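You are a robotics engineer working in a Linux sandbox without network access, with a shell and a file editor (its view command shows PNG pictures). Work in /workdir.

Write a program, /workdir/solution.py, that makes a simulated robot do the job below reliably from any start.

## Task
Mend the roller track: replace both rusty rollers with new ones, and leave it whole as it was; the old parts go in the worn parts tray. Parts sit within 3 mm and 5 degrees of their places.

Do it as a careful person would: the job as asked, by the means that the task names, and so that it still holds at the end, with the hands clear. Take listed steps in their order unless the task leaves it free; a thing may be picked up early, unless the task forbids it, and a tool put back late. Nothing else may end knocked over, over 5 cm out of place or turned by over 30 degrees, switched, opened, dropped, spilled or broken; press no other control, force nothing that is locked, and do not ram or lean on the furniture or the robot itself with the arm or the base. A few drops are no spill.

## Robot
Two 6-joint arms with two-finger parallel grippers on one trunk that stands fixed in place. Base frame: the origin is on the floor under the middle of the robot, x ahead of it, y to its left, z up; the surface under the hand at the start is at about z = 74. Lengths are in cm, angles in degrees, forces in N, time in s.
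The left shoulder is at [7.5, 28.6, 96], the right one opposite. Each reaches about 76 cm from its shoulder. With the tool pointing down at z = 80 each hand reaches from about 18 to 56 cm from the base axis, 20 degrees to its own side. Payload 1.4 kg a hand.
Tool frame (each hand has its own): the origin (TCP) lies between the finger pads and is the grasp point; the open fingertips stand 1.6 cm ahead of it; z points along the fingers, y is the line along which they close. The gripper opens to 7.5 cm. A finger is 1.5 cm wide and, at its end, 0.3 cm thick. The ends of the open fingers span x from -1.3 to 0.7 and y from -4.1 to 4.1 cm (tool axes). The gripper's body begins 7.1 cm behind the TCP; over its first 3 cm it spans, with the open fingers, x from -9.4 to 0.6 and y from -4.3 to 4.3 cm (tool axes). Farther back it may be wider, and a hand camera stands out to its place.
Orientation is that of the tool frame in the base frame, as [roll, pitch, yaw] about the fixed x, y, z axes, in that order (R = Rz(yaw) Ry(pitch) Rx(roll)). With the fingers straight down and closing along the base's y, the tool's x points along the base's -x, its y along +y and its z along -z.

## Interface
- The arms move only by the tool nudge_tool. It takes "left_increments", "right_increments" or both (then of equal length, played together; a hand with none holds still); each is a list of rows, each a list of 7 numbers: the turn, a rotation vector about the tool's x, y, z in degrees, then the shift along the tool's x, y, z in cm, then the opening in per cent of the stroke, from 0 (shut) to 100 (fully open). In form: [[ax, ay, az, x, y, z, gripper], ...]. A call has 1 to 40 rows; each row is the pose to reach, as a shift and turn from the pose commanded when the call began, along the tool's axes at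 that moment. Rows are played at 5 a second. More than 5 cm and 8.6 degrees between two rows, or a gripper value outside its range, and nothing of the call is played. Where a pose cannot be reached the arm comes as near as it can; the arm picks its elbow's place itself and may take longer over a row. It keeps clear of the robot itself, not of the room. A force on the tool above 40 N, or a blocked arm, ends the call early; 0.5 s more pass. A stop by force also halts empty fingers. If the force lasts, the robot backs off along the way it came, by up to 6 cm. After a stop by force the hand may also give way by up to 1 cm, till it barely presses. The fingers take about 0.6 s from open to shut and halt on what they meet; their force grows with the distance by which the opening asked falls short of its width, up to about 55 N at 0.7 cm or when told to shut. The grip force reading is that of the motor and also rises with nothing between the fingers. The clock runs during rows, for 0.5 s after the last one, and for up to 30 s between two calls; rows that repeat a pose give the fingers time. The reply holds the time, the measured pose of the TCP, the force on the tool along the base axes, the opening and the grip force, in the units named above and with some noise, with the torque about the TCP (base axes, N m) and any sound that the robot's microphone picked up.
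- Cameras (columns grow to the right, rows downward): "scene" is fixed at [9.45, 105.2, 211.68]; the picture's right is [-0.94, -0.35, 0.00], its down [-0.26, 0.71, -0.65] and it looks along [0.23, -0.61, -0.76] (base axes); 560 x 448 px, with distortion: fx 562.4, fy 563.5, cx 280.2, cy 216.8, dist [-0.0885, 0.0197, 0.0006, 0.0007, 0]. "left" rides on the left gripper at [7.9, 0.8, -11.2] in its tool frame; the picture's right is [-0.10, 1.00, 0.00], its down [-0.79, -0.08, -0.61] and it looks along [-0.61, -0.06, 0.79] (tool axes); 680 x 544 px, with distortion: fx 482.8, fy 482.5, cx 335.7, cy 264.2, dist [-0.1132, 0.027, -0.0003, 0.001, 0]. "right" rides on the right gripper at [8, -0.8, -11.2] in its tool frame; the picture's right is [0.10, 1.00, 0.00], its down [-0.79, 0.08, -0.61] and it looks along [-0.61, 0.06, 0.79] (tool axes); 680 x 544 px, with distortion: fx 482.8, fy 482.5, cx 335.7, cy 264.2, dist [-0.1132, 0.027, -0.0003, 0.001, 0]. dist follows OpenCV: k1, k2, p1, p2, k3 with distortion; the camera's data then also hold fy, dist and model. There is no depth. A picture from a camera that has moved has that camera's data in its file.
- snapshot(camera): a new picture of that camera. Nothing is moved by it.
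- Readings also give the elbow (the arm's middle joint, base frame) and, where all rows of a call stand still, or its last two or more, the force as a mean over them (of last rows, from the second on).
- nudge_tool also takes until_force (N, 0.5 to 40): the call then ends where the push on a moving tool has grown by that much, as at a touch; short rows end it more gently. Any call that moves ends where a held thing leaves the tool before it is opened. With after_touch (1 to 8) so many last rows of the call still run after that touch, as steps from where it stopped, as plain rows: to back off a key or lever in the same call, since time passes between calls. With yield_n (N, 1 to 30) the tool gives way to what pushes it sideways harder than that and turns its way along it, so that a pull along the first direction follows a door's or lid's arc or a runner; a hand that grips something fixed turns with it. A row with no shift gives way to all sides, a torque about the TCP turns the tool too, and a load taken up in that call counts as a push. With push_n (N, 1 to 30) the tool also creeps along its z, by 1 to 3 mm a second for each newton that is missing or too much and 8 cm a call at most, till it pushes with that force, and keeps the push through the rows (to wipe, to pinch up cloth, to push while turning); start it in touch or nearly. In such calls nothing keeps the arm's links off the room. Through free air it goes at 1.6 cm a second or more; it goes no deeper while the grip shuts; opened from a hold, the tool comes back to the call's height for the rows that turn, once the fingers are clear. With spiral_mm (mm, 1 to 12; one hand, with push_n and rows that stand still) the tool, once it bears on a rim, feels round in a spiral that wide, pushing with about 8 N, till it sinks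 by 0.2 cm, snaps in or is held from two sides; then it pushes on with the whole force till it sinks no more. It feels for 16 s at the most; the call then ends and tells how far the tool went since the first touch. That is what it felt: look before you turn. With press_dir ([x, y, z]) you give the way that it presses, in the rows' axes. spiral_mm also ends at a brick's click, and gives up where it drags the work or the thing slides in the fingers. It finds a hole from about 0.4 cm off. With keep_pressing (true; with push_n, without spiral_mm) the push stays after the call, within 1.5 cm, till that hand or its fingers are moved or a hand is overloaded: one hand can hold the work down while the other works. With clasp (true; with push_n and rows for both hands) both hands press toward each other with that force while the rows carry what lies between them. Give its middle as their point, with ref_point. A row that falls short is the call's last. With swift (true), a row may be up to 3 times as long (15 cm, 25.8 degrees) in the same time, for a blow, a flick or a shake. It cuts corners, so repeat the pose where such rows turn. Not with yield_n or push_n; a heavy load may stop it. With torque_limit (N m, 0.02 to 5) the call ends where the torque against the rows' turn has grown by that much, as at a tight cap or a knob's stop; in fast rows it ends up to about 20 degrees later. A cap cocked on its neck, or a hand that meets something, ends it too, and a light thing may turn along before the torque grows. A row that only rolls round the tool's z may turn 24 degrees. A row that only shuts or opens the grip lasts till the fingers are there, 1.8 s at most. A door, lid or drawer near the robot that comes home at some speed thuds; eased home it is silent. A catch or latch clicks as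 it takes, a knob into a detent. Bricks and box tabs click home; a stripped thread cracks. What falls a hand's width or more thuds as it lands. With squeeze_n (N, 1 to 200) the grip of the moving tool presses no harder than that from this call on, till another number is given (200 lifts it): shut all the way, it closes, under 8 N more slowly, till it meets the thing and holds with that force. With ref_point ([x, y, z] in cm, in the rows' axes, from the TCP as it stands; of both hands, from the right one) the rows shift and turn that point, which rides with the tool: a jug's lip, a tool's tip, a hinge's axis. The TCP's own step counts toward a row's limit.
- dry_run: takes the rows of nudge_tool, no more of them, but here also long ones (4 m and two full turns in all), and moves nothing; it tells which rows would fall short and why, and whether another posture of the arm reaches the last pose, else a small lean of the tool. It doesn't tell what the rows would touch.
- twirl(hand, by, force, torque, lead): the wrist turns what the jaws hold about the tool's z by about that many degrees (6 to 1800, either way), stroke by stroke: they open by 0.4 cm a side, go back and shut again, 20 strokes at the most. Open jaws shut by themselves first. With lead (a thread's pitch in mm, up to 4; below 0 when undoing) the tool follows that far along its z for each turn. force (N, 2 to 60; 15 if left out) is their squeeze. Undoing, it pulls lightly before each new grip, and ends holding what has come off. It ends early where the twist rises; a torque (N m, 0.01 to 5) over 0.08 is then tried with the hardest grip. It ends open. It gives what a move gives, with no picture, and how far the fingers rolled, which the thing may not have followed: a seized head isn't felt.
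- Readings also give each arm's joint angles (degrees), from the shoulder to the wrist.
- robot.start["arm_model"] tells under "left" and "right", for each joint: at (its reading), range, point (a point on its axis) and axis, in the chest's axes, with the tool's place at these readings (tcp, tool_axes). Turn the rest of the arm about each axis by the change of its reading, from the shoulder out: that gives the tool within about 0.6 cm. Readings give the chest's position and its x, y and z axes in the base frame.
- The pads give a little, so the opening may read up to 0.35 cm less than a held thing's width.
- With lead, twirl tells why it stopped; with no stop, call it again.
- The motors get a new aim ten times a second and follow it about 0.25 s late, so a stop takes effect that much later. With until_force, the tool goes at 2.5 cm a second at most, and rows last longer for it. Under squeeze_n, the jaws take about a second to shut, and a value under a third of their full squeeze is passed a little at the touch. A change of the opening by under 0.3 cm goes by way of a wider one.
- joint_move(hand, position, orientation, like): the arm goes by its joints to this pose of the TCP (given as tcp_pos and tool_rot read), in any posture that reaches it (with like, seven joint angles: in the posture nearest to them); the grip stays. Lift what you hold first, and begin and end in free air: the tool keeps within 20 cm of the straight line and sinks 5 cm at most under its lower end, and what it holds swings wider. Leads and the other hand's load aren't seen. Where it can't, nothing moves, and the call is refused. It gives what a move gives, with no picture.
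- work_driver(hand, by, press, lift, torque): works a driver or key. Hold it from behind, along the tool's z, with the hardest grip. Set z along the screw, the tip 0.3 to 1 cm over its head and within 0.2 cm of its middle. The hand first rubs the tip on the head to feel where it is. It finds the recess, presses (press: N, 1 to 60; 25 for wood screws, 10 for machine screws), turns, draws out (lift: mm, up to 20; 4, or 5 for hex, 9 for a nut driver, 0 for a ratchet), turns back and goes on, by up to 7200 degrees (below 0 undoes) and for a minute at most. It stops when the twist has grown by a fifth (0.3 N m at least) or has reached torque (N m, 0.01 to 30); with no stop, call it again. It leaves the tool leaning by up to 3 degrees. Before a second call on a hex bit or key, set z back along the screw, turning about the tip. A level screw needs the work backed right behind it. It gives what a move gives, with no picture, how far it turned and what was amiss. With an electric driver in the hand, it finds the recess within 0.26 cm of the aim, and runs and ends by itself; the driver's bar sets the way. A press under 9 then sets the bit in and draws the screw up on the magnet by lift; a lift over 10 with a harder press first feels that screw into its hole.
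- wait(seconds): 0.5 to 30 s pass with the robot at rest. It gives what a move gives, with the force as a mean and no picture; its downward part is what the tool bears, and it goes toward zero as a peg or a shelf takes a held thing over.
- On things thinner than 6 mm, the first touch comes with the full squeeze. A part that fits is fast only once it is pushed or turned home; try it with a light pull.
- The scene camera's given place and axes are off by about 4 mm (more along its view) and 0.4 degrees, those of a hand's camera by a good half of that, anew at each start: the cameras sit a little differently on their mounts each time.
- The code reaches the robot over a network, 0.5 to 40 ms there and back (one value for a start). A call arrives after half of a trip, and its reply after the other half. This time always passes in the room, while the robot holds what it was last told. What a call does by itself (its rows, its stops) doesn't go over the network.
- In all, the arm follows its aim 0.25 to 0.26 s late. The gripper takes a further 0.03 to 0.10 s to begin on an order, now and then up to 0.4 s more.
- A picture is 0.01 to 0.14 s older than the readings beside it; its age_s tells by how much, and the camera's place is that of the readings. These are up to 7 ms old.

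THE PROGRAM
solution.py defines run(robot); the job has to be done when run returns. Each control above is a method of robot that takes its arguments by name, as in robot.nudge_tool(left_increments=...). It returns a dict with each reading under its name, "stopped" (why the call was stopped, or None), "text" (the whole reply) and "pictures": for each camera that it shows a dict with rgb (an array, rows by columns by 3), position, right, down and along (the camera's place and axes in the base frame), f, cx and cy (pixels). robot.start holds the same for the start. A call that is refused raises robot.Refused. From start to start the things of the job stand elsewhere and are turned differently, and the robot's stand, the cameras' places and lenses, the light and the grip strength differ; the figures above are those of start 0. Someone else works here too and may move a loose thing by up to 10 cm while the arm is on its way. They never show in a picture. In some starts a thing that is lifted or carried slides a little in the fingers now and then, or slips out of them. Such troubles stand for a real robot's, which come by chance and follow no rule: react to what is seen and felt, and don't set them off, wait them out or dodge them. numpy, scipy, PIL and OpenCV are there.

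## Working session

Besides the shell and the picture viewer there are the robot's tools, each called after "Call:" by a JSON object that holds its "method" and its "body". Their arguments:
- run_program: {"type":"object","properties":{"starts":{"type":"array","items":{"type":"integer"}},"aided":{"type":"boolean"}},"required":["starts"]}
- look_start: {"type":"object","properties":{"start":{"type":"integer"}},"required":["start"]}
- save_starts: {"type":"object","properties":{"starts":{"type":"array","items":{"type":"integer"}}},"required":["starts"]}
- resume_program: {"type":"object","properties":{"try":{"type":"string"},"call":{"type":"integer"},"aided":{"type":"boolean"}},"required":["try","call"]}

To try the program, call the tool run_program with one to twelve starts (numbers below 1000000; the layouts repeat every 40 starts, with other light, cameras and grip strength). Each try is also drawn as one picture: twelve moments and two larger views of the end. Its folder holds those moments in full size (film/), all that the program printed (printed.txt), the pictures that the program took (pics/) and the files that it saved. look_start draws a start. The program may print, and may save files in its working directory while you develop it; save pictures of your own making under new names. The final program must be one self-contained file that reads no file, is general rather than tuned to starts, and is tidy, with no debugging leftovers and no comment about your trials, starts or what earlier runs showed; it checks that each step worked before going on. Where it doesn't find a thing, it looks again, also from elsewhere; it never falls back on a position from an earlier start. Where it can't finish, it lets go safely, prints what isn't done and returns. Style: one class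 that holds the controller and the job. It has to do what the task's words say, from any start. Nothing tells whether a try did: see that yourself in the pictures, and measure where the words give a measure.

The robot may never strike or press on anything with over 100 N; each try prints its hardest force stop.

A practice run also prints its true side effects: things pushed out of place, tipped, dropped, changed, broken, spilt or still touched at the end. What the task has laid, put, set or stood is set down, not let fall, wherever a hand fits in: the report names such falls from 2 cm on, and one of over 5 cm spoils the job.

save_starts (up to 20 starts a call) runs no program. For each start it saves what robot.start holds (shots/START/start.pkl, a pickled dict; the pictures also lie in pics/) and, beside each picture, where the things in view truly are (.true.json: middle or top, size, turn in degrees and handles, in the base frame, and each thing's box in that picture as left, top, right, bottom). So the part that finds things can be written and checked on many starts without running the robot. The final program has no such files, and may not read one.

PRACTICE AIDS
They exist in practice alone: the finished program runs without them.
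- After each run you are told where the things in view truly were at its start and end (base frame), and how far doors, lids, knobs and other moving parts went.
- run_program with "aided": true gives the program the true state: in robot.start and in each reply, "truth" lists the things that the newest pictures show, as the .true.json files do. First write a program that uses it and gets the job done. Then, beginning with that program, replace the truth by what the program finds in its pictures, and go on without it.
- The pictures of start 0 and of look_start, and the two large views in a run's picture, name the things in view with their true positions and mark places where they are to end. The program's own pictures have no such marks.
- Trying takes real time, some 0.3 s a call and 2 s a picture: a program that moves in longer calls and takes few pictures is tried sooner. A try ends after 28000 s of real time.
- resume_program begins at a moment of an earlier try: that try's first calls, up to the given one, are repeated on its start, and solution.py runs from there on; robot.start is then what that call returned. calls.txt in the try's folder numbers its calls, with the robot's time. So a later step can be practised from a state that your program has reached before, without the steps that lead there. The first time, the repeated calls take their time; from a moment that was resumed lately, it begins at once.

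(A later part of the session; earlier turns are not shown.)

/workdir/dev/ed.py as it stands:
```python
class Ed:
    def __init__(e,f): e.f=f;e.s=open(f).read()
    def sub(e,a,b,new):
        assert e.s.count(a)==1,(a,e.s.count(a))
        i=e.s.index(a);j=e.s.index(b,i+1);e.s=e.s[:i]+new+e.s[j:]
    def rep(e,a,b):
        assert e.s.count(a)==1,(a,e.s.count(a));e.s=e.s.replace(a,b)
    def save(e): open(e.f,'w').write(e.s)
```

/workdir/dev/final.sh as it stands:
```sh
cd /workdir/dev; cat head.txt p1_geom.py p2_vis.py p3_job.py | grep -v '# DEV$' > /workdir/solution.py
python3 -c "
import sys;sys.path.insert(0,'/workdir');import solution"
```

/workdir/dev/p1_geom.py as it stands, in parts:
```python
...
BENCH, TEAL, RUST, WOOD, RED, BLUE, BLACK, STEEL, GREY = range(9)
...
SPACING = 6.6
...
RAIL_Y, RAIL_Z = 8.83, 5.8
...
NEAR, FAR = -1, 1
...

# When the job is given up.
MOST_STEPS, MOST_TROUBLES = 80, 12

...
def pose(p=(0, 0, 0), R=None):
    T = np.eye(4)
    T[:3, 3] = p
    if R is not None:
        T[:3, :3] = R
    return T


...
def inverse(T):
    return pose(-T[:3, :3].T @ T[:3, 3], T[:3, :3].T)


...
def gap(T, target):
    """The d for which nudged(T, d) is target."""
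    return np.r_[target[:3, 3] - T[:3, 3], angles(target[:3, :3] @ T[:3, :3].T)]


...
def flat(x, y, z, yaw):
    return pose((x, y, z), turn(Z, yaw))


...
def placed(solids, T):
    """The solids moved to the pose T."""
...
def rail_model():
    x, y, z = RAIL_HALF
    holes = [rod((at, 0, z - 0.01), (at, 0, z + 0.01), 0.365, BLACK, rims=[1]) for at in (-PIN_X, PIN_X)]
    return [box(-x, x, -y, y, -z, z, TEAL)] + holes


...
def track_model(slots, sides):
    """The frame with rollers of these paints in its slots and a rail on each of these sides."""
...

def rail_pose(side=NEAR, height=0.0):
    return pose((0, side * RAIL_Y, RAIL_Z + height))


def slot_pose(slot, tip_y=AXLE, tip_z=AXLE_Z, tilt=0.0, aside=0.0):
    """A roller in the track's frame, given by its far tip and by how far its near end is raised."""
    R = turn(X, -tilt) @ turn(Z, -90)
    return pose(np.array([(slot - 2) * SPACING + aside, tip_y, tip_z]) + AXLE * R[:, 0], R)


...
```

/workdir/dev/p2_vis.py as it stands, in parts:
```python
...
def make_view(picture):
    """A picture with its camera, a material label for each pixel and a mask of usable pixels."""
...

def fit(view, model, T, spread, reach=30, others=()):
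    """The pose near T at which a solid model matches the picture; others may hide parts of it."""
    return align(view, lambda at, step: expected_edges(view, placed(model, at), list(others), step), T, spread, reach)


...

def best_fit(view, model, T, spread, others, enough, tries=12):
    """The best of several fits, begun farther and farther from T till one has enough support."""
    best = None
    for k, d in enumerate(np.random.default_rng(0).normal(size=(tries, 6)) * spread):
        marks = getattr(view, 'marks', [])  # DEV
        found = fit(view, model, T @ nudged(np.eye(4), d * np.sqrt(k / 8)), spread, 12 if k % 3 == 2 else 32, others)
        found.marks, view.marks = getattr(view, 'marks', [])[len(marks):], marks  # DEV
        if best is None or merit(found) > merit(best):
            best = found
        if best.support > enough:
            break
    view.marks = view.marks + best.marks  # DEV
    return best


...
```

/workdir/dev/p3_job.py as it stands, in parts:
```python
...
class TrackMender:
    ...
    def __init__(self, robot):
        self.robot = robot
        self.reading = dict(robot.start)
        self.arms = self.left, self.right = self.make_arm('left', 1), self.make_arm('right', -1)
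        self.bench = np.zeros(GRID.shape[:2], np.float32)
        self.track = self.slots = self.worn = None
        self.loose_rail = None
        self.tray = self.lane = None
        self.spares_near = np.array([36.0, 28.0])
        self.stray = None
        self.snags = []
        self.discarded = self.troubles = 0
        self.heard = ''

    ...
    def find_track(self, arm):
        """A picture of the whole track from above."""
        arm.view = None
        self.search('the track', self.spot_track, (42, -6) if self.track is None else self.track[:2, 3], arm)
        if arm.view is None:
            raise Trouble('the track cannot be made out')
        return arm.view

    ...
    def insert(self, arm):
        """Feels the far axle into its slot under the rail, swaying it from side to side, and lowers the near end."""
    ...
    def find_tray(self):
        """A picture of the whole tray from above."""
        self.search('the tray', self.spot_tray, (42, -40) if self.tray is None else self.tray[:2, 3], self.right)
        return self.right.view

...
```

```bash
cd /workdir/dev; grep -n "rail_pose(" ../solution.py | cut -c1-140; cat > e3.py <<'EOF'
from ed import Ed
e=Ed('p1_geom.py')
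e.rep(", tilt=0.0, aside=0.0):",", tilt=0.0):")
e.rep("(slot - 2) * SPACING + aside, tip_y","(slot - 2) * SPACING, tip_y")
e.rep('''def rail_pose(side=NEAR, height=0.0):
    return pose((0, side * RAIL_Y, RAIL_Z + height))''','''def rail_pose(side=NEAR):
    return pose((0, side * RAIL_Y, RAIL_Z))''')
e.rep('''# When the job is given up.
''','''# The stretches of the bench over which the searches begin: ahead of the robot, to its left and to its right.
AHEAD, LEFTWARD, RIGHTWARD = (42, -6), (36, 28), (42, -40)

# When the job is given up.
''')
e.save()
e=Ed('p2_vis.py')
e.rep("def fit(view, model, T, spread, reach=30, others=()):","def fit(view, model, T, spread, reach, others):")
e.rep("enough, tries=12):","enough, tries):")
e.save()
e=Ed('p3_job.py')
e.rep("np.array([36.0, 28.0])","np.array(LEFTWARD, float)")
e.rep("(42, -6) if self.track","AHEAD if self.track")
e.rep("(42, -40) if self.tray","RIGHTWARD if self.tray")
e.save()
EOF
python3 e3.py; sh mk.sh; sh final.sh; python3 lint.py; cp ../solution.py ../tmp/final_a.py; md5sum ../solution.py; sed -n 1,70p ../solution.py
```

```text
263:        solids += placed(rail_model(), rail_pose(side))
270:def rail_pose(side=NEAR, height=0.0):
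986:        seats = [slot_pose(slot) for slot, there in enumerate(self.slots) if there == paint] + [rail_pose(FAR)]
1193:        wish = self.track @ rail_pose() if rail else flat(34, 5, BENCH_Z, 0)
1227:        part = make_part(TEAL, self.track @ rail_pose(), rail_pose())
1561:        seats += [(f'the {name} rail', TEAL, rail_pose(side)) for name, side in (('near', NEAR), ('far', FAR))]
unused local matches {'score'}
unused def run
unused def __init__
undefined set()
attrs never read set()
1659 lines
[]
no doc ['__init__']
991474559249fa08420cfdfc44dad5d8  ../solution.py
"""Mends the roller track: replaces its rusty rollers with new ones and lays the old ones in the worn parts tray.

Things are found by fitting solid models of them to the edges in the cameras' pictures. The track is the reference:
each look at it corrects the model of the arm that took the picture. The job is a loop that does whatever the state of
things calls for next, so a step that fails, or a part that slips or has been moved, is taken up from where it then is.
"""
from itertools import product
from types import SimpleNamespace

import cv2
import numpy as np
from scipy.spatial.transform import Rotation

X, Y, Z = np.eye(3)
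HALF_TURN = np.diag([-1.0, -1, 1, 1])
QUARTER_ROLL = np.array([[1.0, 0, 0, 0], [0, 0, -1, 0], [0, 1, 0, 0], [0, 0, 0, 1]])

# Materials and their rough colours.
BENCH, TEAL, RUST, WOOD, RED, BLUE, BLACK, STEEL, GREY = range(9)
PAINT = np.array([[85, 105, 135], [80, 195, 190], [135, 78, 52], [185, 150, 105], [195, 65, 60],
                  [20, 45, 105], [38, 38, 42], [170, 178, 190], [150, 160, 170]], float)

# How well each material (row) goes with the label that a pixel gets by its colour (column).
LIKENESS = np.array([[1, 0.5, 0.3, 0.6, 0.5, 0.5], [0.04, 1, 0, 0, 0, 0], [0.1, 0, 1, 0.3, 0.3, 0],
                     [0.04, 0, 0.1, 1, 0, 0], [0.04, 0, 0.2, 0, 1, 0], [0.04, 0, 0, 0, 0, 1],
                     [1, 0.6, 0.3, 0.3, 0.3, 0.15], [1, 0.15, 0.1, 0.3, 0.1, 0.1], [1, 0.15, 0.1, 0.15, 0.1, 0.1]])

# Sizes in cm. The track's frame: x along it to the robot's right, y away from the robot, z up.
BENCH_Z = 74.0
SPACING = 6.6
BAR_IN, BAR_OUT, BAR_TOP = 7.82, 9.9, 4.62
RAIL_Y, RAIL_Z = 8.83, 5.8
RAIL_HALF = np.array([16.97, 0.93, 1.18])
PIN_X = 9.9
RADIUS, BODY, AXLE, AXLE_Z = 2.0, 7.2, 9.1, 3.8
NEAR, FAR = -1, 1
TRAY_HALF, TRAY_RIM, TRAY_FLOOR = np.array([12.0, 8.5]), 4.0, 0.4

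# The arms: degrees that each joint gives per N cm, and the tool's height for crossing the bench.
SOFTNESS = np.array([0.0072, 0.0072, 0.0072, 0.058, 0.058, 0.058])
CROSSING_Z = BENCH_Z + 11.5

# The stretches of the bench over which the searches begin: ahead of the robot, to its left and to its right.
AHEAD, LEFTWARD, RIGHTWARD = (42, -6), (36, 28), (42, -40)

# When the job is given up.
MOST_STEPS, MOST_TROUBLES = 80, 12

# The robot's own body, which the hands keep clear of: its deck's front edge and height, its shoulders' radius and top.
DECK_X, DECK_Z, SHOULDER_RADIUS, SHOULDER_Z = 17.9, 85.7, 7.2, 102.6

# Ways to hold a part, the best first: the TCP's place along and above the part's middle, and the fingers' lean.
RAIL_GRIPS = [(3.7, 0.9, lean) for lean in (20, 14, 26, 8, 0)]
ROLLER_GRIPS = [(0, 0.3, lean) for lean in (30, 25, 35, 20, 12)] + [(2, 0.3, 35), (3, 0.3, 39)]
SIDE_GRIPS = [(0, 0.7, lean) for lean in (20, 12, 28)]
END_GRIPS = [(along, 0.4, lean) for along in (-2.5, 2.5, -4.5, 4.5) for lean in (30, 18)]

# How a roller that has fallen into an empty slot may lie: its far tip's y and z, its tilt and its twist.
FALLEN = [(6.65, 1.3, 21, twist) for twist in (0, -9, 9)] + [(8.6, 7.4, -11, 0), (8.6, 7.4, -2, 0), (8.5, 9.5, -28, 0),
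                                                              (AXLE, AXLE_Z, 0, 0)]

# The cells of maps of the bench.
CELL = 0.5
GRID = np.dstack(np.broadcast_arrays(*np.ogrid[10:85:CELL, -75:70:CELL], BENCH_Z))
IN_REACH = np.hypot(GRID[..., 0] - 6, np.abs(GRID[..., 1]) - 30) < 64

# A finger's outline as the hand camera sees it: tool x, distance out from the pad, tool z.
FINGER = np.array([[-4.25, 0, -3.45], [-0.55, 0, 1.7], [0.8, 0, 1.4], [0.8, 0.18, 1.2], [0.8, 0.61, -1.35],
                   [0.8, 2.18, -5.1], [0.8, 2.35, -5.6], [0.8, 2.35, -6.4], [-3.0, 2.3, -6.6], [-5.5, 0, -6.6]])
```

Call:
{"method": "run_program", "body": {"starts": [2000,2004,2008,2012,2016,2020,2024,2028,2032,2036]}}

```text
start 2000: the program ran to its end; ended at 265 s after 135 calls; force stops 0; side effects: none; picture: runs/025_start2000/film.png
truly, at the start (base frame, cm): track frame middle [49.2, -9.4, 77.0], turned -91.0 degrees; track roller middle [49.5, 3.8, 77.8], turned -91.0 degrees; track roller middle [40.3, 25.2, 76.8], turned -14.0 degrees; track roller middle [49.2, -9.4, 77.8], turned -91.0 degrees; track roller middle [46.7, 23.5, 76.8], turned -14.0 degrees; track roller middle [48.9, -22.6, 77.8], turned -91.0 degrees; guide rail middle [40.3, -9.1, 79.8], turned -91.0 degrees; guide rail middle [58.0, -9.6, 79.8], turned -91.0 degrees; rusty roller middle [49.4, -2.8, 77.8], turned -91.0 degrees; rusty roller middle [49.0, -16.0, 77.8], turned -91.0 degrees; worn parts tray top [45.9, -44.0, 74.4], turned -99.0 degrees; roller rest middle [49.9, 22.7, 75.6], turned -14.0 degrees; worn parts tray middle [45.9, -44.0, 76.0], turned -99.0 degrees
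truly, at the end (base frame, cm): track frame middle [49.2, -9.4, 77.0], turned -91.0 degrees; track roller middle [49.5, 3.8, 77.8], turned -91.0 degrees; track roller middle [49.0, -16.0, 77.8], turned -91.0 degrees; track roller middle [49.2, -9.4, 77.8], turned -91.0 degrees; track roller middle [49.4, -2.7, 77.8], turned 89.0 degrees; track roller middle [48.9, -22.6, 77.8], turned -91.0 degrees; guide rail middle [40.3, -9.1, 79.8], turned -91.0 degrees; guide rail middle [58.0, -9.6, 79.8], turned -91.0 degrees; rusty roller middle [44.9, -47.6, 76.4], turned -99.0 degrees; rusty roller middle [46.2, -40.8, 76.4], turned -100.0 degrees; worn parts tray top [45.9, -44.0, 74.4], turned -99.0 degrees; worn parts tray middle [45.9, -44.0, 76.0], turned -99.0 degrees; roller rest middle [49.5, 22.6, 75.6], turned -14.0 degrees
The track is mended; the rusty rollers are in the tray.

start 2004: the program ran to its end; ended at 279 s after 143 calls; force stops 0; side effects: none; picture: runs/025_start2004/film.png
truly, at the start (base frame, cm): track frame middle [44.2, -17.9, 77.0], turned -107.0 degrees; track roller middle [48.0, -5.3, 77.8], turned -107.0 degrees; track roller middle [25.4, 19.7, 76.8], turned -8.0 degrees; track roller middle [44.2, -17.9, 77.8], turned -107.0 degrees; track roller middle [32.0, 18.8, 76.8], turned -8.0 degrees; track roller middle [40.4, -30.5, 77.8], turned -107.0 degrees; guide rail middle [35.7, -15.3, 79.8], turned -107.0 degrees; guide rail middle [52.7, -20.5, 79.8], turned -107.0 degrees; rusty roller middle [46.1, -11.6, 77.8], turned -107.0 degrees; rusty roller middle [42.3, -24.2, 77.8], turned -107.0 degrees; worn parts tray top [52.8, -50.1, 74.4], turned -74.0 degrees; roller rest middle [35.3, 18.3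, 75.6], turned -8.0 degrees; worn parts tray middle [52.8, -50.1, 76.0], turned -74.0 degrees; leaflet middle [71.0, -13.6, 87.3], turned -87.0 degrees
truly, at the end (base frame, cm): track frame middle [44.2, -17.9, 77.0], turned -107.0 degrees; track roller middle [48.0, -5.3, 77.8], turned -107.0 degrees; track roller middle [46.2, -11.6, 77.8], turned -107.0 degrees; track roller middle [44.2, -17.9, 77.8], turned -107.0 degrees; track roller middle [42.3, -24.3, 77.8], turned -107.0 degrees; track roller middle [40.3, -30.6, 77.8], turned -107.0 degrees; guide rail middle [35.7, -15.3, 79.8], turned -107.0 degrees; guide rail middle [52.7, -20.5, 79.8], turned -107.0 degrees; rusty roller middle [53.2, -54.2, 76.4], turned -76.0 degrees; rusty roller middle [50.8, -47.4, 76.4], turned -72.0 degrees; worn parts tray top [52.8, -50.1, 74.4], turned -74.0 degrees; roller rest middle [35.1, 17.9, 75.6], turned -7.0 degrees; worn parts tray middle [52.8, -50.1, 76.0], turned -74.0 degrees
The track is mended; the rusty rollers are in the tray.

start 2008: the program ran to its end; ended at 263 s after 136 calls; force stops 0; side effects: none; picture: runs/025_start2008/film.png
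truly, at the start (base frame, cm): track frame middle [41.0, -3.3, 77.0], turned -102.0 degrees; track roller middle [43.9, 9.6, 77.8], turned -102.0 degrees; track roller middle [28.8, 30.0, 76.8], turned 29.0 degrees; track roller middle [41.0, -3.3, 77.8], turned -102.0 degrees; track roller middle [34.5, 33.2, 76.8], turned 29.0 degrees; track roller middle [38.2, -16.1, 77.8], turned -102.0 degrees; guide rail middle [32.4, -1.3, 79.8], turned -102.0 degrees; guide rail middle [49.7, -5.2, 79.8], turned -102.0 degrees; rusty roller middle [42.4, 3.2, 77.8], turned -102.0 degrees; rusty roller middle [39.6, -9.7, 77.8], turned -102.0 degrees; worn parts tray top [37.3, -39.0, 74.4], turned -83.0 degrees; roller rest middle [37.5, 34.9, 75.6], turned 29.0 degrees; worn parts tray middle [37.3, -39.0, 76.0], turned -83.0 degrees; leaflet middle [69.9, -6.7, 87.3], turned -81.0 degrees
truly, at the end (base frame, cm): track frame middle [41.0, -3.3, 77.0], turned -102.0 degrees; track roller middle [43.8, 9.6, 77.8], turned -102.0 degrees; track roller middle [42.5, 3.2, 77.8], turned 78.0 degrees; track roller middle [41.0, -3.3, 77.8], turned -102.0 degrees; track roller middle [39.7, -9.7, 77.8], turned 78.0 degrees; track roller middle [38.2, -16.2, 77.8], turned -102.0 degrees; guide rail middle [49.7, -5.2, 79.8], turned -102.0 degrees; rusty roller middle [37.1, -43.1, 76.4], turned -82.0 degrees; rusty roller middle [36.1, -36.2, 76.4], turned -81.0 degrees; worn parts tray top [37.3, -39.0, 74.4], turned -83.0 degrees; worn parts tray middle [37.3, -39.0, 76.0], turned -83.0 degrees; roller rest middle [37.0, 34.6, 75.6], turned 29.0 degrees
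The track is mended; the rusty rollers are in the tray.

start 2012: the program ran to its end; ended at 290 s after 145 calls; force stops 0; side effects: none; picture: runs/025_start2012/film.png
truly, at the start (base frame, cm): track frame middle [51.3, -1.7, 77.0], turned -103.0 degrees; track roller middle [54.3, 11.1, 77.8], turned -103.0 degrees; track roller middle [37.8, 32.2, 76.8], turned 8.0 degrees; track roller middle [51.3, -1.7, 77.8], turned -103.0 degrees; track roller middle [44.3, 33.1, 76.8], turned 8.0 degrees; track roller middle [48.2, -14.6, 77.8], turned -103.0 degrees; guide rail middle [42.7, 0.3, 79.8], turned -103.0 degrees; guide rail middle [59.9, -3.8, 79.8], turned -103.0 degrees; rusty roller middle [52.8, 4.7, 77.8], turned -103.0 degrees; rusty roller middle [49.8, -8.2, 77.8], turned -103.0 degrees; worn parts tray top [45.1, -37.2, 74.4], turned -89.0 degrees; worn parts tray middle [45.1, -37.2, 76.0], turned -89.0 degrees; roller rest middle [47.7, 33.6, 75.6], turned 8.0 degrees
truly, at the end (base frame, cm): track frame middle [51.3, -1.7, 77.0], turned -103.0 degrees; track roller middle [54.3, 11.1, 77.8], turned -103.0 degrees; track roller middle [52.9, 4.7, 77.8], turned 77.0 degrees; track roller middle [51.3, -1.8, 77.8], turned -103.0 degrees; track roller middle [49.9, -8.2, 77.8], turned 77.0 degrees; track roller middle [48.2, -14.6, 77.8], turned -103.0 degrees; guide rail middle [42.7, 0.3, 79.8], turned -103.0 degrees; guide rail middle [59.9, -3.8, 79.8], turned -103.0 degrees; rusty roller middle [44.3, -41.3, 76.4], turned -87.0 degrees; rusty roller middle [43.6, -34.0, 76.4], turned -87.0 degrees; worn parts tray top [45.1, -37.3, 74.4], turned -89.0 degrees; worn parts tray middle [45.1, -37.3, 76.0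], turned -89.0 degrees; roller rest middle [47.2, 33.5, 75.6], turned 8.0 degrees
The track is mended; the rusty rollers are in the tray.

start 2016: the program ran to its end; ended at 293 s after 143 calls; force stops 0; side effects: none; picture: runs/025_start2016/film.png
truly, at the start (base frame, cm): track frame middle [35.4, -12.5, 77.0], turned -78.0 degrees; track roller middle [32.7, 0.4, 77.8], turned -78.0 degrees; track roller middle [30.4, 19.9, 76.8], turned 0.0 degrees; track roller middle [35.4, -12.5, 77.8], turned -78.0 degrees; track roller middle [37.0, 19.8, 76.8], turned 0.0 degrees; track roller middle [38.2, -25.4, 77.8], turned -78.0 degrees; guide rail middle [26.8, -14.3, 79.8], turned -78.0 degrees; guide rail middle [44.1, -10.7, 79.8], turned -78.0 degrees; rusty roller middle [34.1, -6.0, 77.8], turned -78.0 degrees; rusty roller middle [36.8, -19.0, 77.8], turned -78.0 degrees; worn parts tray top [31.1, -48.5, 74.4], turned -90.0 degrees; worn parts tray middle [31.1, -48.5, 76.0], turned -90.0 degrees; roller rest middle [40.4, 19.8, 75.6], turned 0.0 degrees; leaflet middle [67.0, -16.7, 87.3], turned -107.0 degrees
truly, at the end (base frame, cm): track frame middle [35.4, -12.5, 77.0], turned -78.0 degrees; track roller middle [32.7, 0.4, 77.8], turned -78.0 degrees; track roller middle [36.7, -19.0, 77.8], turned -78.0 degrees; track roller middle [35.5, -12.5, 77.8], turned -78.0 degrees; track roller middle [34.1, -6.0, 77.8], turned 102.0 degrees; track roller middle [38.2, -25.5, 77.8], turned -78.0 degrees; guide rail middle [26.8, -14.3, 79.8], turned -78.0 degrees; guide rail middle [44.1, -10.7, 79.8], turned -78.0 degrees; rusty roller middle [30.0, -52.3, 76.4], turned -88.0 degrees; rusty roller middle [30.4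, -45.3, 76.4], turned -88.0 degrees; worn parts tray top [31.1, -48.5, 74.4], turned -90.0 degrees; worn parts tray middle [31.1, -48.5, 76.0], turned -90.0 degrees; roller rest middle [39.9, 19.7, 75.6], turned 0.0 degrees
The track is mended; the rusty rollers are in the tray.

start 2020: the program ran to its end; ended at 267 s after 139 calls; force stops 0; side effects: none; picture: runs/025_start2020/film.png
truly, at the start (base frame, cm): track frame middle [40.7, -8.5, 77.0], turned -102.0 degrees; track roller middle [43.4, 4.4, 77.8], turned -102.0 degrees; track roller middle [40.2, 26.2, 76.8], turned 17.0 degrees; track roller middle [40.7, -8.5, 77.8], turned -102.0 degrees; track roller middle [46.5, 28.2, 76.8], turned 17.0 degrees; track roller middle [38.1, -21.4, 77.8], turned -102.0 degrees; guide rail middle [32.1, -6.7, 79.8], turned -102.0 degrees; guide rail middle [49.4, -10.3, 79.8], turned -102.0 degrees; rusty roller middle [42.1, -2.0, 77.8], turned -102.0 degrees; rusty roller middle [39.4, -15.0, 77.8], turned -102.0 degrees; worn parts tray top [52.8, -40.9, 74.4], turned -76.0 degrees; roller rest middle [49.7, 29.2, 75.6], turned 17.0 degrees; worn parts tray middle [52.8, -40.9, 76.0], turned -76.0 degrees
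truly, at the end (base frame, cm): track frame middle [40.7, -8.5, 77.0], turned -102.0 degrees; track roller middle [43.4, 4.4, 77.8], turned -102.0 degrees; track roller middle [42.1, -2.0, 77.8], turned 78.0 degrees; track roller middle [40.7, -8.5, 77.8], turned -102.0 degrees; track roller middle [39.5, -15.0, 77.8], turned 78.0 degrees; track roller middle [38.1, -21.5, 77.8], turned -102.0 degrees; guide rail middle [32.1, -6.7, 79.8], turned -101.0 degrees; guide rail middle [49.4, -10.3, 79.8], turned -102.0 degrees; rusty roller middle [52.6, -44.9, 76.4], turned -75.0 degrees; rusty roller middle [50.4, -38.2, 76.4], turned -75.0 degrees; worn parts tray top [52.8, -40.9, 74.4], turned -76.0 degrees; worn parts tray middle [52.8, -40.9, 76.0], turned -76.0 degrees; roller rest middle [49.1, 29.1, 75.6], turned 17.0 degrees
The track is mended; the rusty rollers are in the tray.

start 2024: the program ran to its end; ended at 325 s after 167 calls; force stops 0; side effects: none; picture: runs/025_start2024/film.png
truly, at the start (base frame, cm): track frame middle [51.4, -5.3, 77.0], turned -91.0 degrees; track roller middle [51.6, 7.9, 77.8], turned -91.0 degrees; track roller middle [43.3, 30.9, 76.8], turned -10.0 degrees; track roller middle [51.4, -5.3, 77.8], turned -91.0 degrees; track roller middle [49.8, 29.7, 76.8], turned -10.0 degrees; track roller middle [51.2, -18.5, 77.8], turned -91.0 degrees; guide rail middle [42.5, -5.2, 79.8], turned -91.0 degrees; guide rail middle [60.2, -5.4, 79.8], turned -91.0 degrees; rusty roller middle [51.5, 1.3, 77.8], turned -91.0 degrees; rusty roller middle [51.3, -11.9, 77.8], turned -91.0 degrees; worn parts tray top [45.3, -42.0, 74.4], turned -94.0 degrees; worn parts tray middle [45.3, -42.0,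 76.0], turned -94.0 degrees; roller rest middle [53.2, 29.1, 75.6], turned -10.0 degrees
truly, at the end (base frame, cm): track frame middle [51.4, -5.3, 77.0], turned -91.0 degrees; track roller middle [51.6, 7.8, 77.8], turned -91.0 degrees; track roller middle [51.6, 1.3, 77.8], turned -91.0 degrees; track roller middle [51.4, -5.4, 77.8], turned -91.0 degrees; track roller middle [51.4, -11.9, 77.8], turned 89.0 degrees; track roller middle [51.2, -18.6, 77.8], turned -91.0 degrees; guide rail middle [42.5, -5.2, 79.8], turned -91.0 degrees; guide rail middle [60.2, -5.4, 79.8], turned -91.0 degrees; rusty roller middle [44.4, -46.1, 76.4], turned -93.0 degrees; rusty roller middle [44.1, -38.8, 76.4], turned -93.0 degrees; worn parts tray top [45.3, -42.0, 74.4], turned -94.0 degrees; worn parts tray middle [45.3, -42.0, 76.0], turned -94.0 degrees; roller rest middle [52.8, 29.1, 75.6], turned -10.0 degrees
The track is mended; the rusty rollers are in the tray.

start 2028: the program ran to its end; ended at 374 s after 199 calls; force stops 0; side effects: none; picture: runs/025_start2028/film.png
truly, at the start (base frame, cm): track frame middle [50.6, -8.7, 77.0], turned -72.0 degrees; track roller middle [46.6, 3.9, 77.8], turned -72.0 degrees; track roller middle [37.0, 23.1, 76.8], turned -3.0 degrees; track roller middle [50.6, -8.7, 77.8], turned -72.0 degrees; track roller middle [43.6, 22.8, 76.8], turned -3.0 degrees; track roller middle [54.6, -21.3, 77.8], turned -72.0 degrees; guide rail middle [42.1, -11.4, 79.8], turned -72.0 degrees; guide rail middle [59.0, -6.0, 79.8], turned -72.0 degrees; rusty roller middle [48.6, -2.4, 77.8], turned -72.0 degrees; rusty roller middle [52.6, -15.0, 77.8], turned -72.0 degrees; worn parts tray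 top [47.5, -41.9, 74.4], turned -75.0 degrees; roller rest middle [47.0, 22.6, 75.6], turned -3.0 degrees; worn parts tray middle [47.5, -41.9, 76.0], turned -75.0 degrees
truly, at the end (base frame, cm): track frame middle [50.6, -8.7, 77.0], turned -72.0 degrees; track roller middle [46.6, 3.8, 77.8], turned -72.0 degrees; track roller middle [48.6, -2.3, 77.8], turned 108.0 degrees; track roller middle [50.6, -8.7, 77.8], turned -72.0 degrees; track roller middle [52.5, -15.0, 77.8], turned 108.0 degrees; track roller middle [54.6, -21.3, 77.8], turned -72.0 degrees; guide rail middle [42.1, -11.4, 79.8], turned -73.0 degrees; guide rail middle [59.0, -6.0, 79.8], turned -72.0 degrees; rusty roller middle [47.6, -45.9, 76.4], turned -75.0 degrees; rusty roller middle [45.8, -38.9, 76.4], turned -75.0 degrees; worn parts tray top [47.5, -41.9, 74.4], turned -75.0 degrees; worn parts tray middle [47.5, -41.9, 76.0], turned -75.0 degrees; roller rest middle [46.6, 22.6, 75.6], turned -3.0 degrees
The track is mended; the rusty rollers are in the tray.

start 2032: the program ran to its end; ended at 303 s after 147 calls; force stops 0; side effects: none; picture: runs/025_start2032/film.png
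truly, at the start (base frame, cm): track frame middle [38.3, -10.2, 77.0], turned -74.0 degrees; track roller middle [34.7, 2.5, 77.8], turned -74.0 degrees; track roller middle [31.1, 25.0, 76.8], turned -10.0 degrees; track roller middle [38.3, -10.2, 77.8], turned -74.0 degrees; track roller middle [37.6, 23.8, 76.8], turned -10.0 degrees; track roller middle [41.9, -22.9, 77.8], turned -74.0 degrees; guide rail middle [29.8, -12.6, 79.8], turned -74.0 degrees; guide rail middle [46.8, -7.8, 79.8], turned -74.0 degrees; rusty roller middle [36.5, -3.9, 77.8], turned -74.0 degrees; rusty roller middle [40.1, -16.6, 77.8], turned -74.0 degrees; worn parts tray top [32.5, -48.5, 74.4], turned -61.0 degrees; roller rest middle [40.9, 23.2, 75.6], turned -10.0 degrees; leaflet middle [64.8, -22.2, 87.3], turned -92.0 degrees; worn parts tray middle [32.5, -48.5, 76.0], turned -61.0 degrees
truly, at the end (base frame, cm): track frame middle [38.3, -10.2, 77.0], turned -74.0 degrees; track roller middle [34.7, 2.4, 77.8], turned -74.0 degrees; track roller middle [40.0, -16.6, 77.8], turned -74.0 degrees; track roller middle [38.3, -10.3, 77.8], turned -74.0 degrees; track roller middle [36.6, -3.8, 77.8], turned 106.0 degrees; track roller middle [41.9, -23.0, 77.8], turned -74.0 degrees; guide rail middle [29.8, -12.6, 79.8], turned -75.0 degrees; guide rail middle [46.8, -7.8, 79.8], turned -74.0 degrees; rusty roller middle [34.3, -52.1, 76.4], turned -61.0 degrees; rusty roller middle [30.3, -46.1, 76.4], turned -61.0 degrees; worn parts tray top [32.5, -48.5, 74.4], turned -61.0 degrees; worn parts tray middle [32.5, -48.5, 76.0], turned -61.0 degrees; roller rest middle [40.6, 23.2, 75.6], turned -10.0 degrees
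The track is mended; the rusty rollers are in the tray.

start 2036: the program ran to its end; ended at 327 s after 167 calls; force stops 0; side effects: none; picture: runs/025_start2036/film.png
truly, at the start (base frame, cm): track frame middle [46.2, 6.1, 77.0], turned -38.0 degrees; track roller middle [35.7, 14.2, 77.8], turned -38.0 degrees; track roller middle [36.4, 38.5, 76.8], turned 9.0 degrees; track roller middle [46.2, 6.1, 77.8], turned -38.0 degrees; track roller middle [42.9, 39.6, 76.8], turned 9.0 degrees; track roller middle [56.6, -2.0, 77.8], turned -38.0 degrees; guide rail middle [40.7, -0.9, 79.8], turned -38.0 degrees; guide rail middle [51.6, 13.1, 79.8], turned -38.0 degrees; rusty roller middle [40.9, 10.1, 77.8], turned -38.0 degrees; rusty roller middle [51.4, 2.1, 77.8], turned -38.0 degrees; worn parts tray top [41.7, -27.2, 74.4], turned -59.0 degrees; roller rest middle [46.3, 40.2, 75.6], turned 9.0 degrees; worn parts tray middle [41.7, -27.2, 76.0], turned -59.0 degrees
truly, at the end (base frame, cm): track frame middle [46.2, 6.1, 77.0], turned -38.0 degrees; track roller middle [35.7, 14.2, 77.8], turned -38.0 degrees; track roller middle [41.0, 10.2, 77.8], turned 142.0 degrees; track roller middle [46.1, 6.1, 77.8], turned -38.0 degrees; track roller middle [51.4, 2.1, 77.8], turned -38.0 degrees; track roller middle [56.6, -1.9, 77.8], turned -38.0 degrees; guide rail middle [40.7, -0.9, 79.8], turned -38.0 degrees; guide rail middle [51.6, 13.1, 79.8], turned -38.0 degrees; rusty roller middle [42.9, -30.6, 76.4], turned -58.0 degrees; rusty roller middle [38.4, -24.5, 76.4], turned -58.0 degrees; worn parts tray top [41.7, -27.2, 74.4], turned -59.0 degrees; roller rest middle [46.1, 40.1, 75.6], turned 9.0 degrees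; worn parts tray middle [41.7, -27.2, 76.0], turned -59.0 degrees
The track is mended; the rusty rollers are in the tray.
```

View /workdir/runs/025_start2008/film.png

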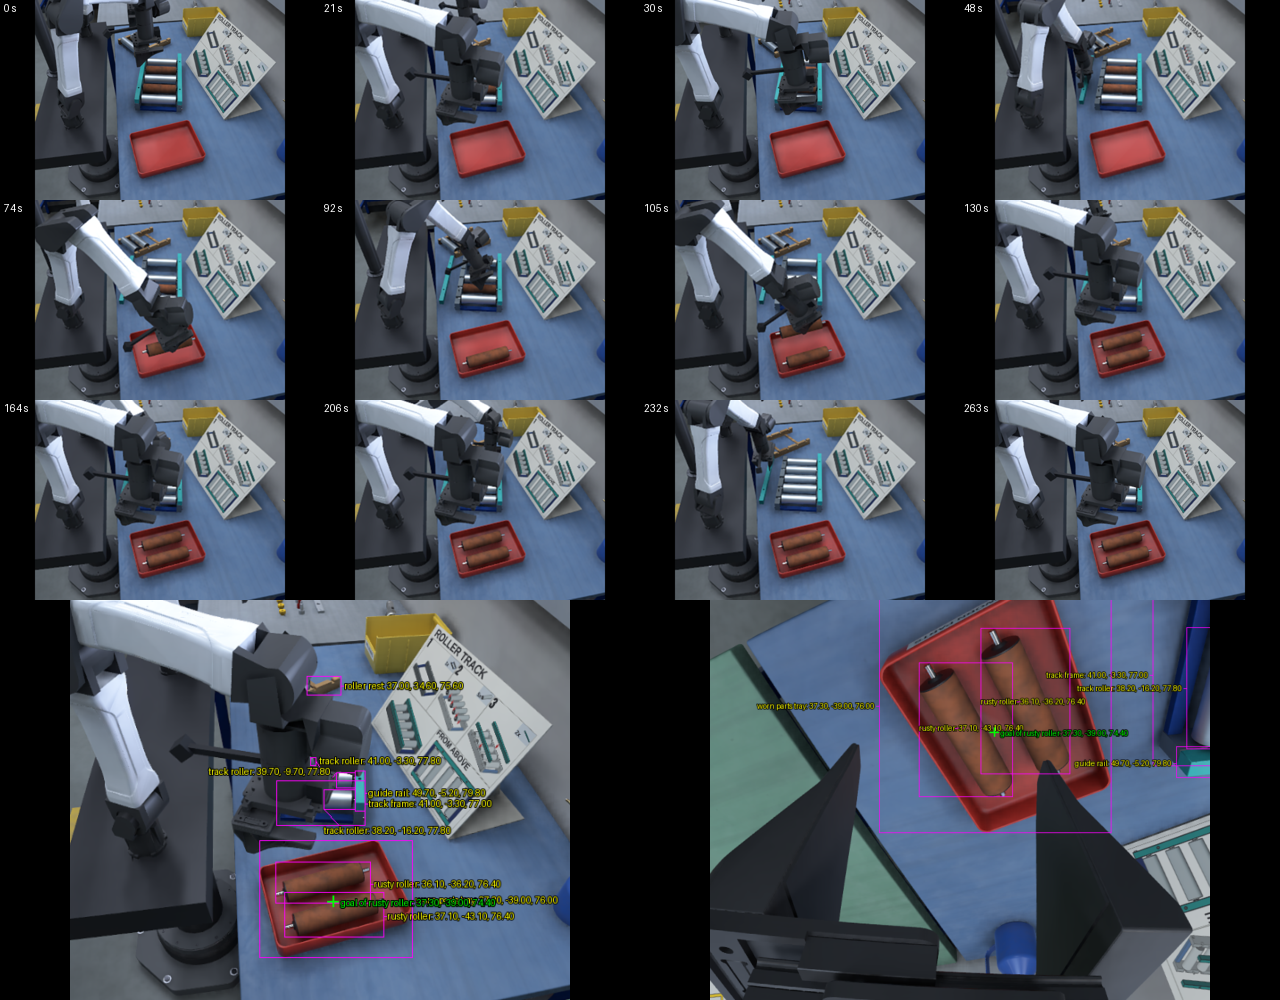

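```bash
cd /workdir/runs/025_start2008; ls; ls film; ls pics | tail -6; tail -5 calls.txt | cut -c1-200; md5sum /workdir/solution.py
```

```text
calls.txt
film
film.png
pics
printed.txt
solution.py
00_0s.png
01_21s.png
02_30s.png
03_48s.png
04_74s.png
05_92s.png
06_105s.png
07_130s.png
08_164s.png
09_206s.png
10_232s.png
11_263s.png
150_right.json
150_right.png
159_right.json
159_right.png
161_right.json
161_right.png
132 253.0 s nudge_tool
133 253.0 s snapshot
134 256.0 s nudge_tool
135 256.0 s snapshot
136 263.1 s nudge_tool
991474559249fa08420cfdfc44dad5d8  /workdir/solution.py
```

View /workdir/runs/025_start2008/pics/161_right.png

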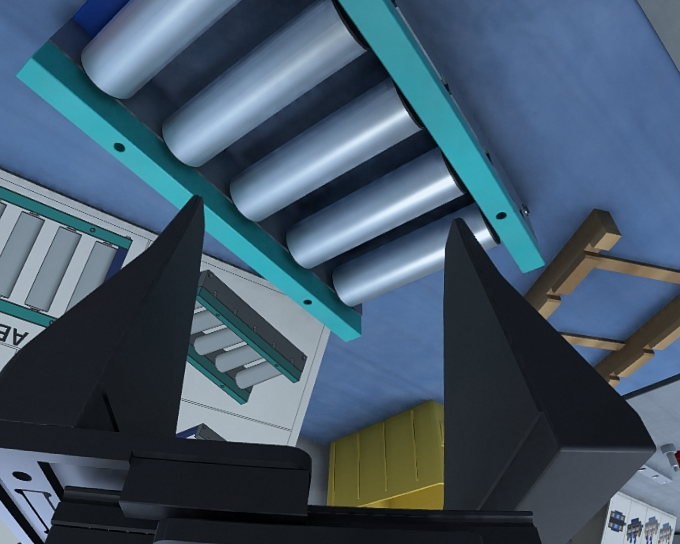

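```bash
cd /workdir/runs; cat > ../dev/measure.py <<'EOF'
# rail and roller offsets in the last hand picture of a try, measured against the track's frame and its fixed parts
import sys,glob,json,numpy as np
from PIL import Image
sys.path.insert(0,'/workdir'); from solution import *
d=sys.argv[1]; x,y,yaw=map(float,sys.argv[2:5])
f=sorted(glob.glob(d+'/pics/*_right.png'),key=lambda s:int(s.split('/')[-1].split('_')[0]))[-1]
p=json.load(open(f[:-4]+'.json')); p['rgb']=np.array(Image.open(f).convert('RGB')); v=make_view(p)
full=track_model([STEEL]*5,(NEAR,FAR)); rest=track_model([STEEL]*5,(FAR,))
t=best_fit(v,full,flat(x,y,74,yaw),np.array([2,2,1,3,3,4.]),(),.9,30); print('track',t.support,t.count)
t=fit(v,rest,t.T,np.array([.3,.3,.3,1,1,1.]),8,placed(rail_model(),t.T@rail_pose()))
r=fit(v,rail_model(),t.T@rail_pose(),np.array([.4,.4,.25,3,1.2,1.2]),12,placed(rest,t.T))
print('near rail',np.round(gap(rail_pose(),inverse(t.T)@r.T),2),r.support,r.count)
EOF
python3 ../dev/measure.py 025_start2008 41.0 -3.3 -102
```

```text
track 0.7880258899676376 974
near rail [-0.12 -0.04 -0.14 -0.01  0.08  0.13] 0.8974358974358975 140
```

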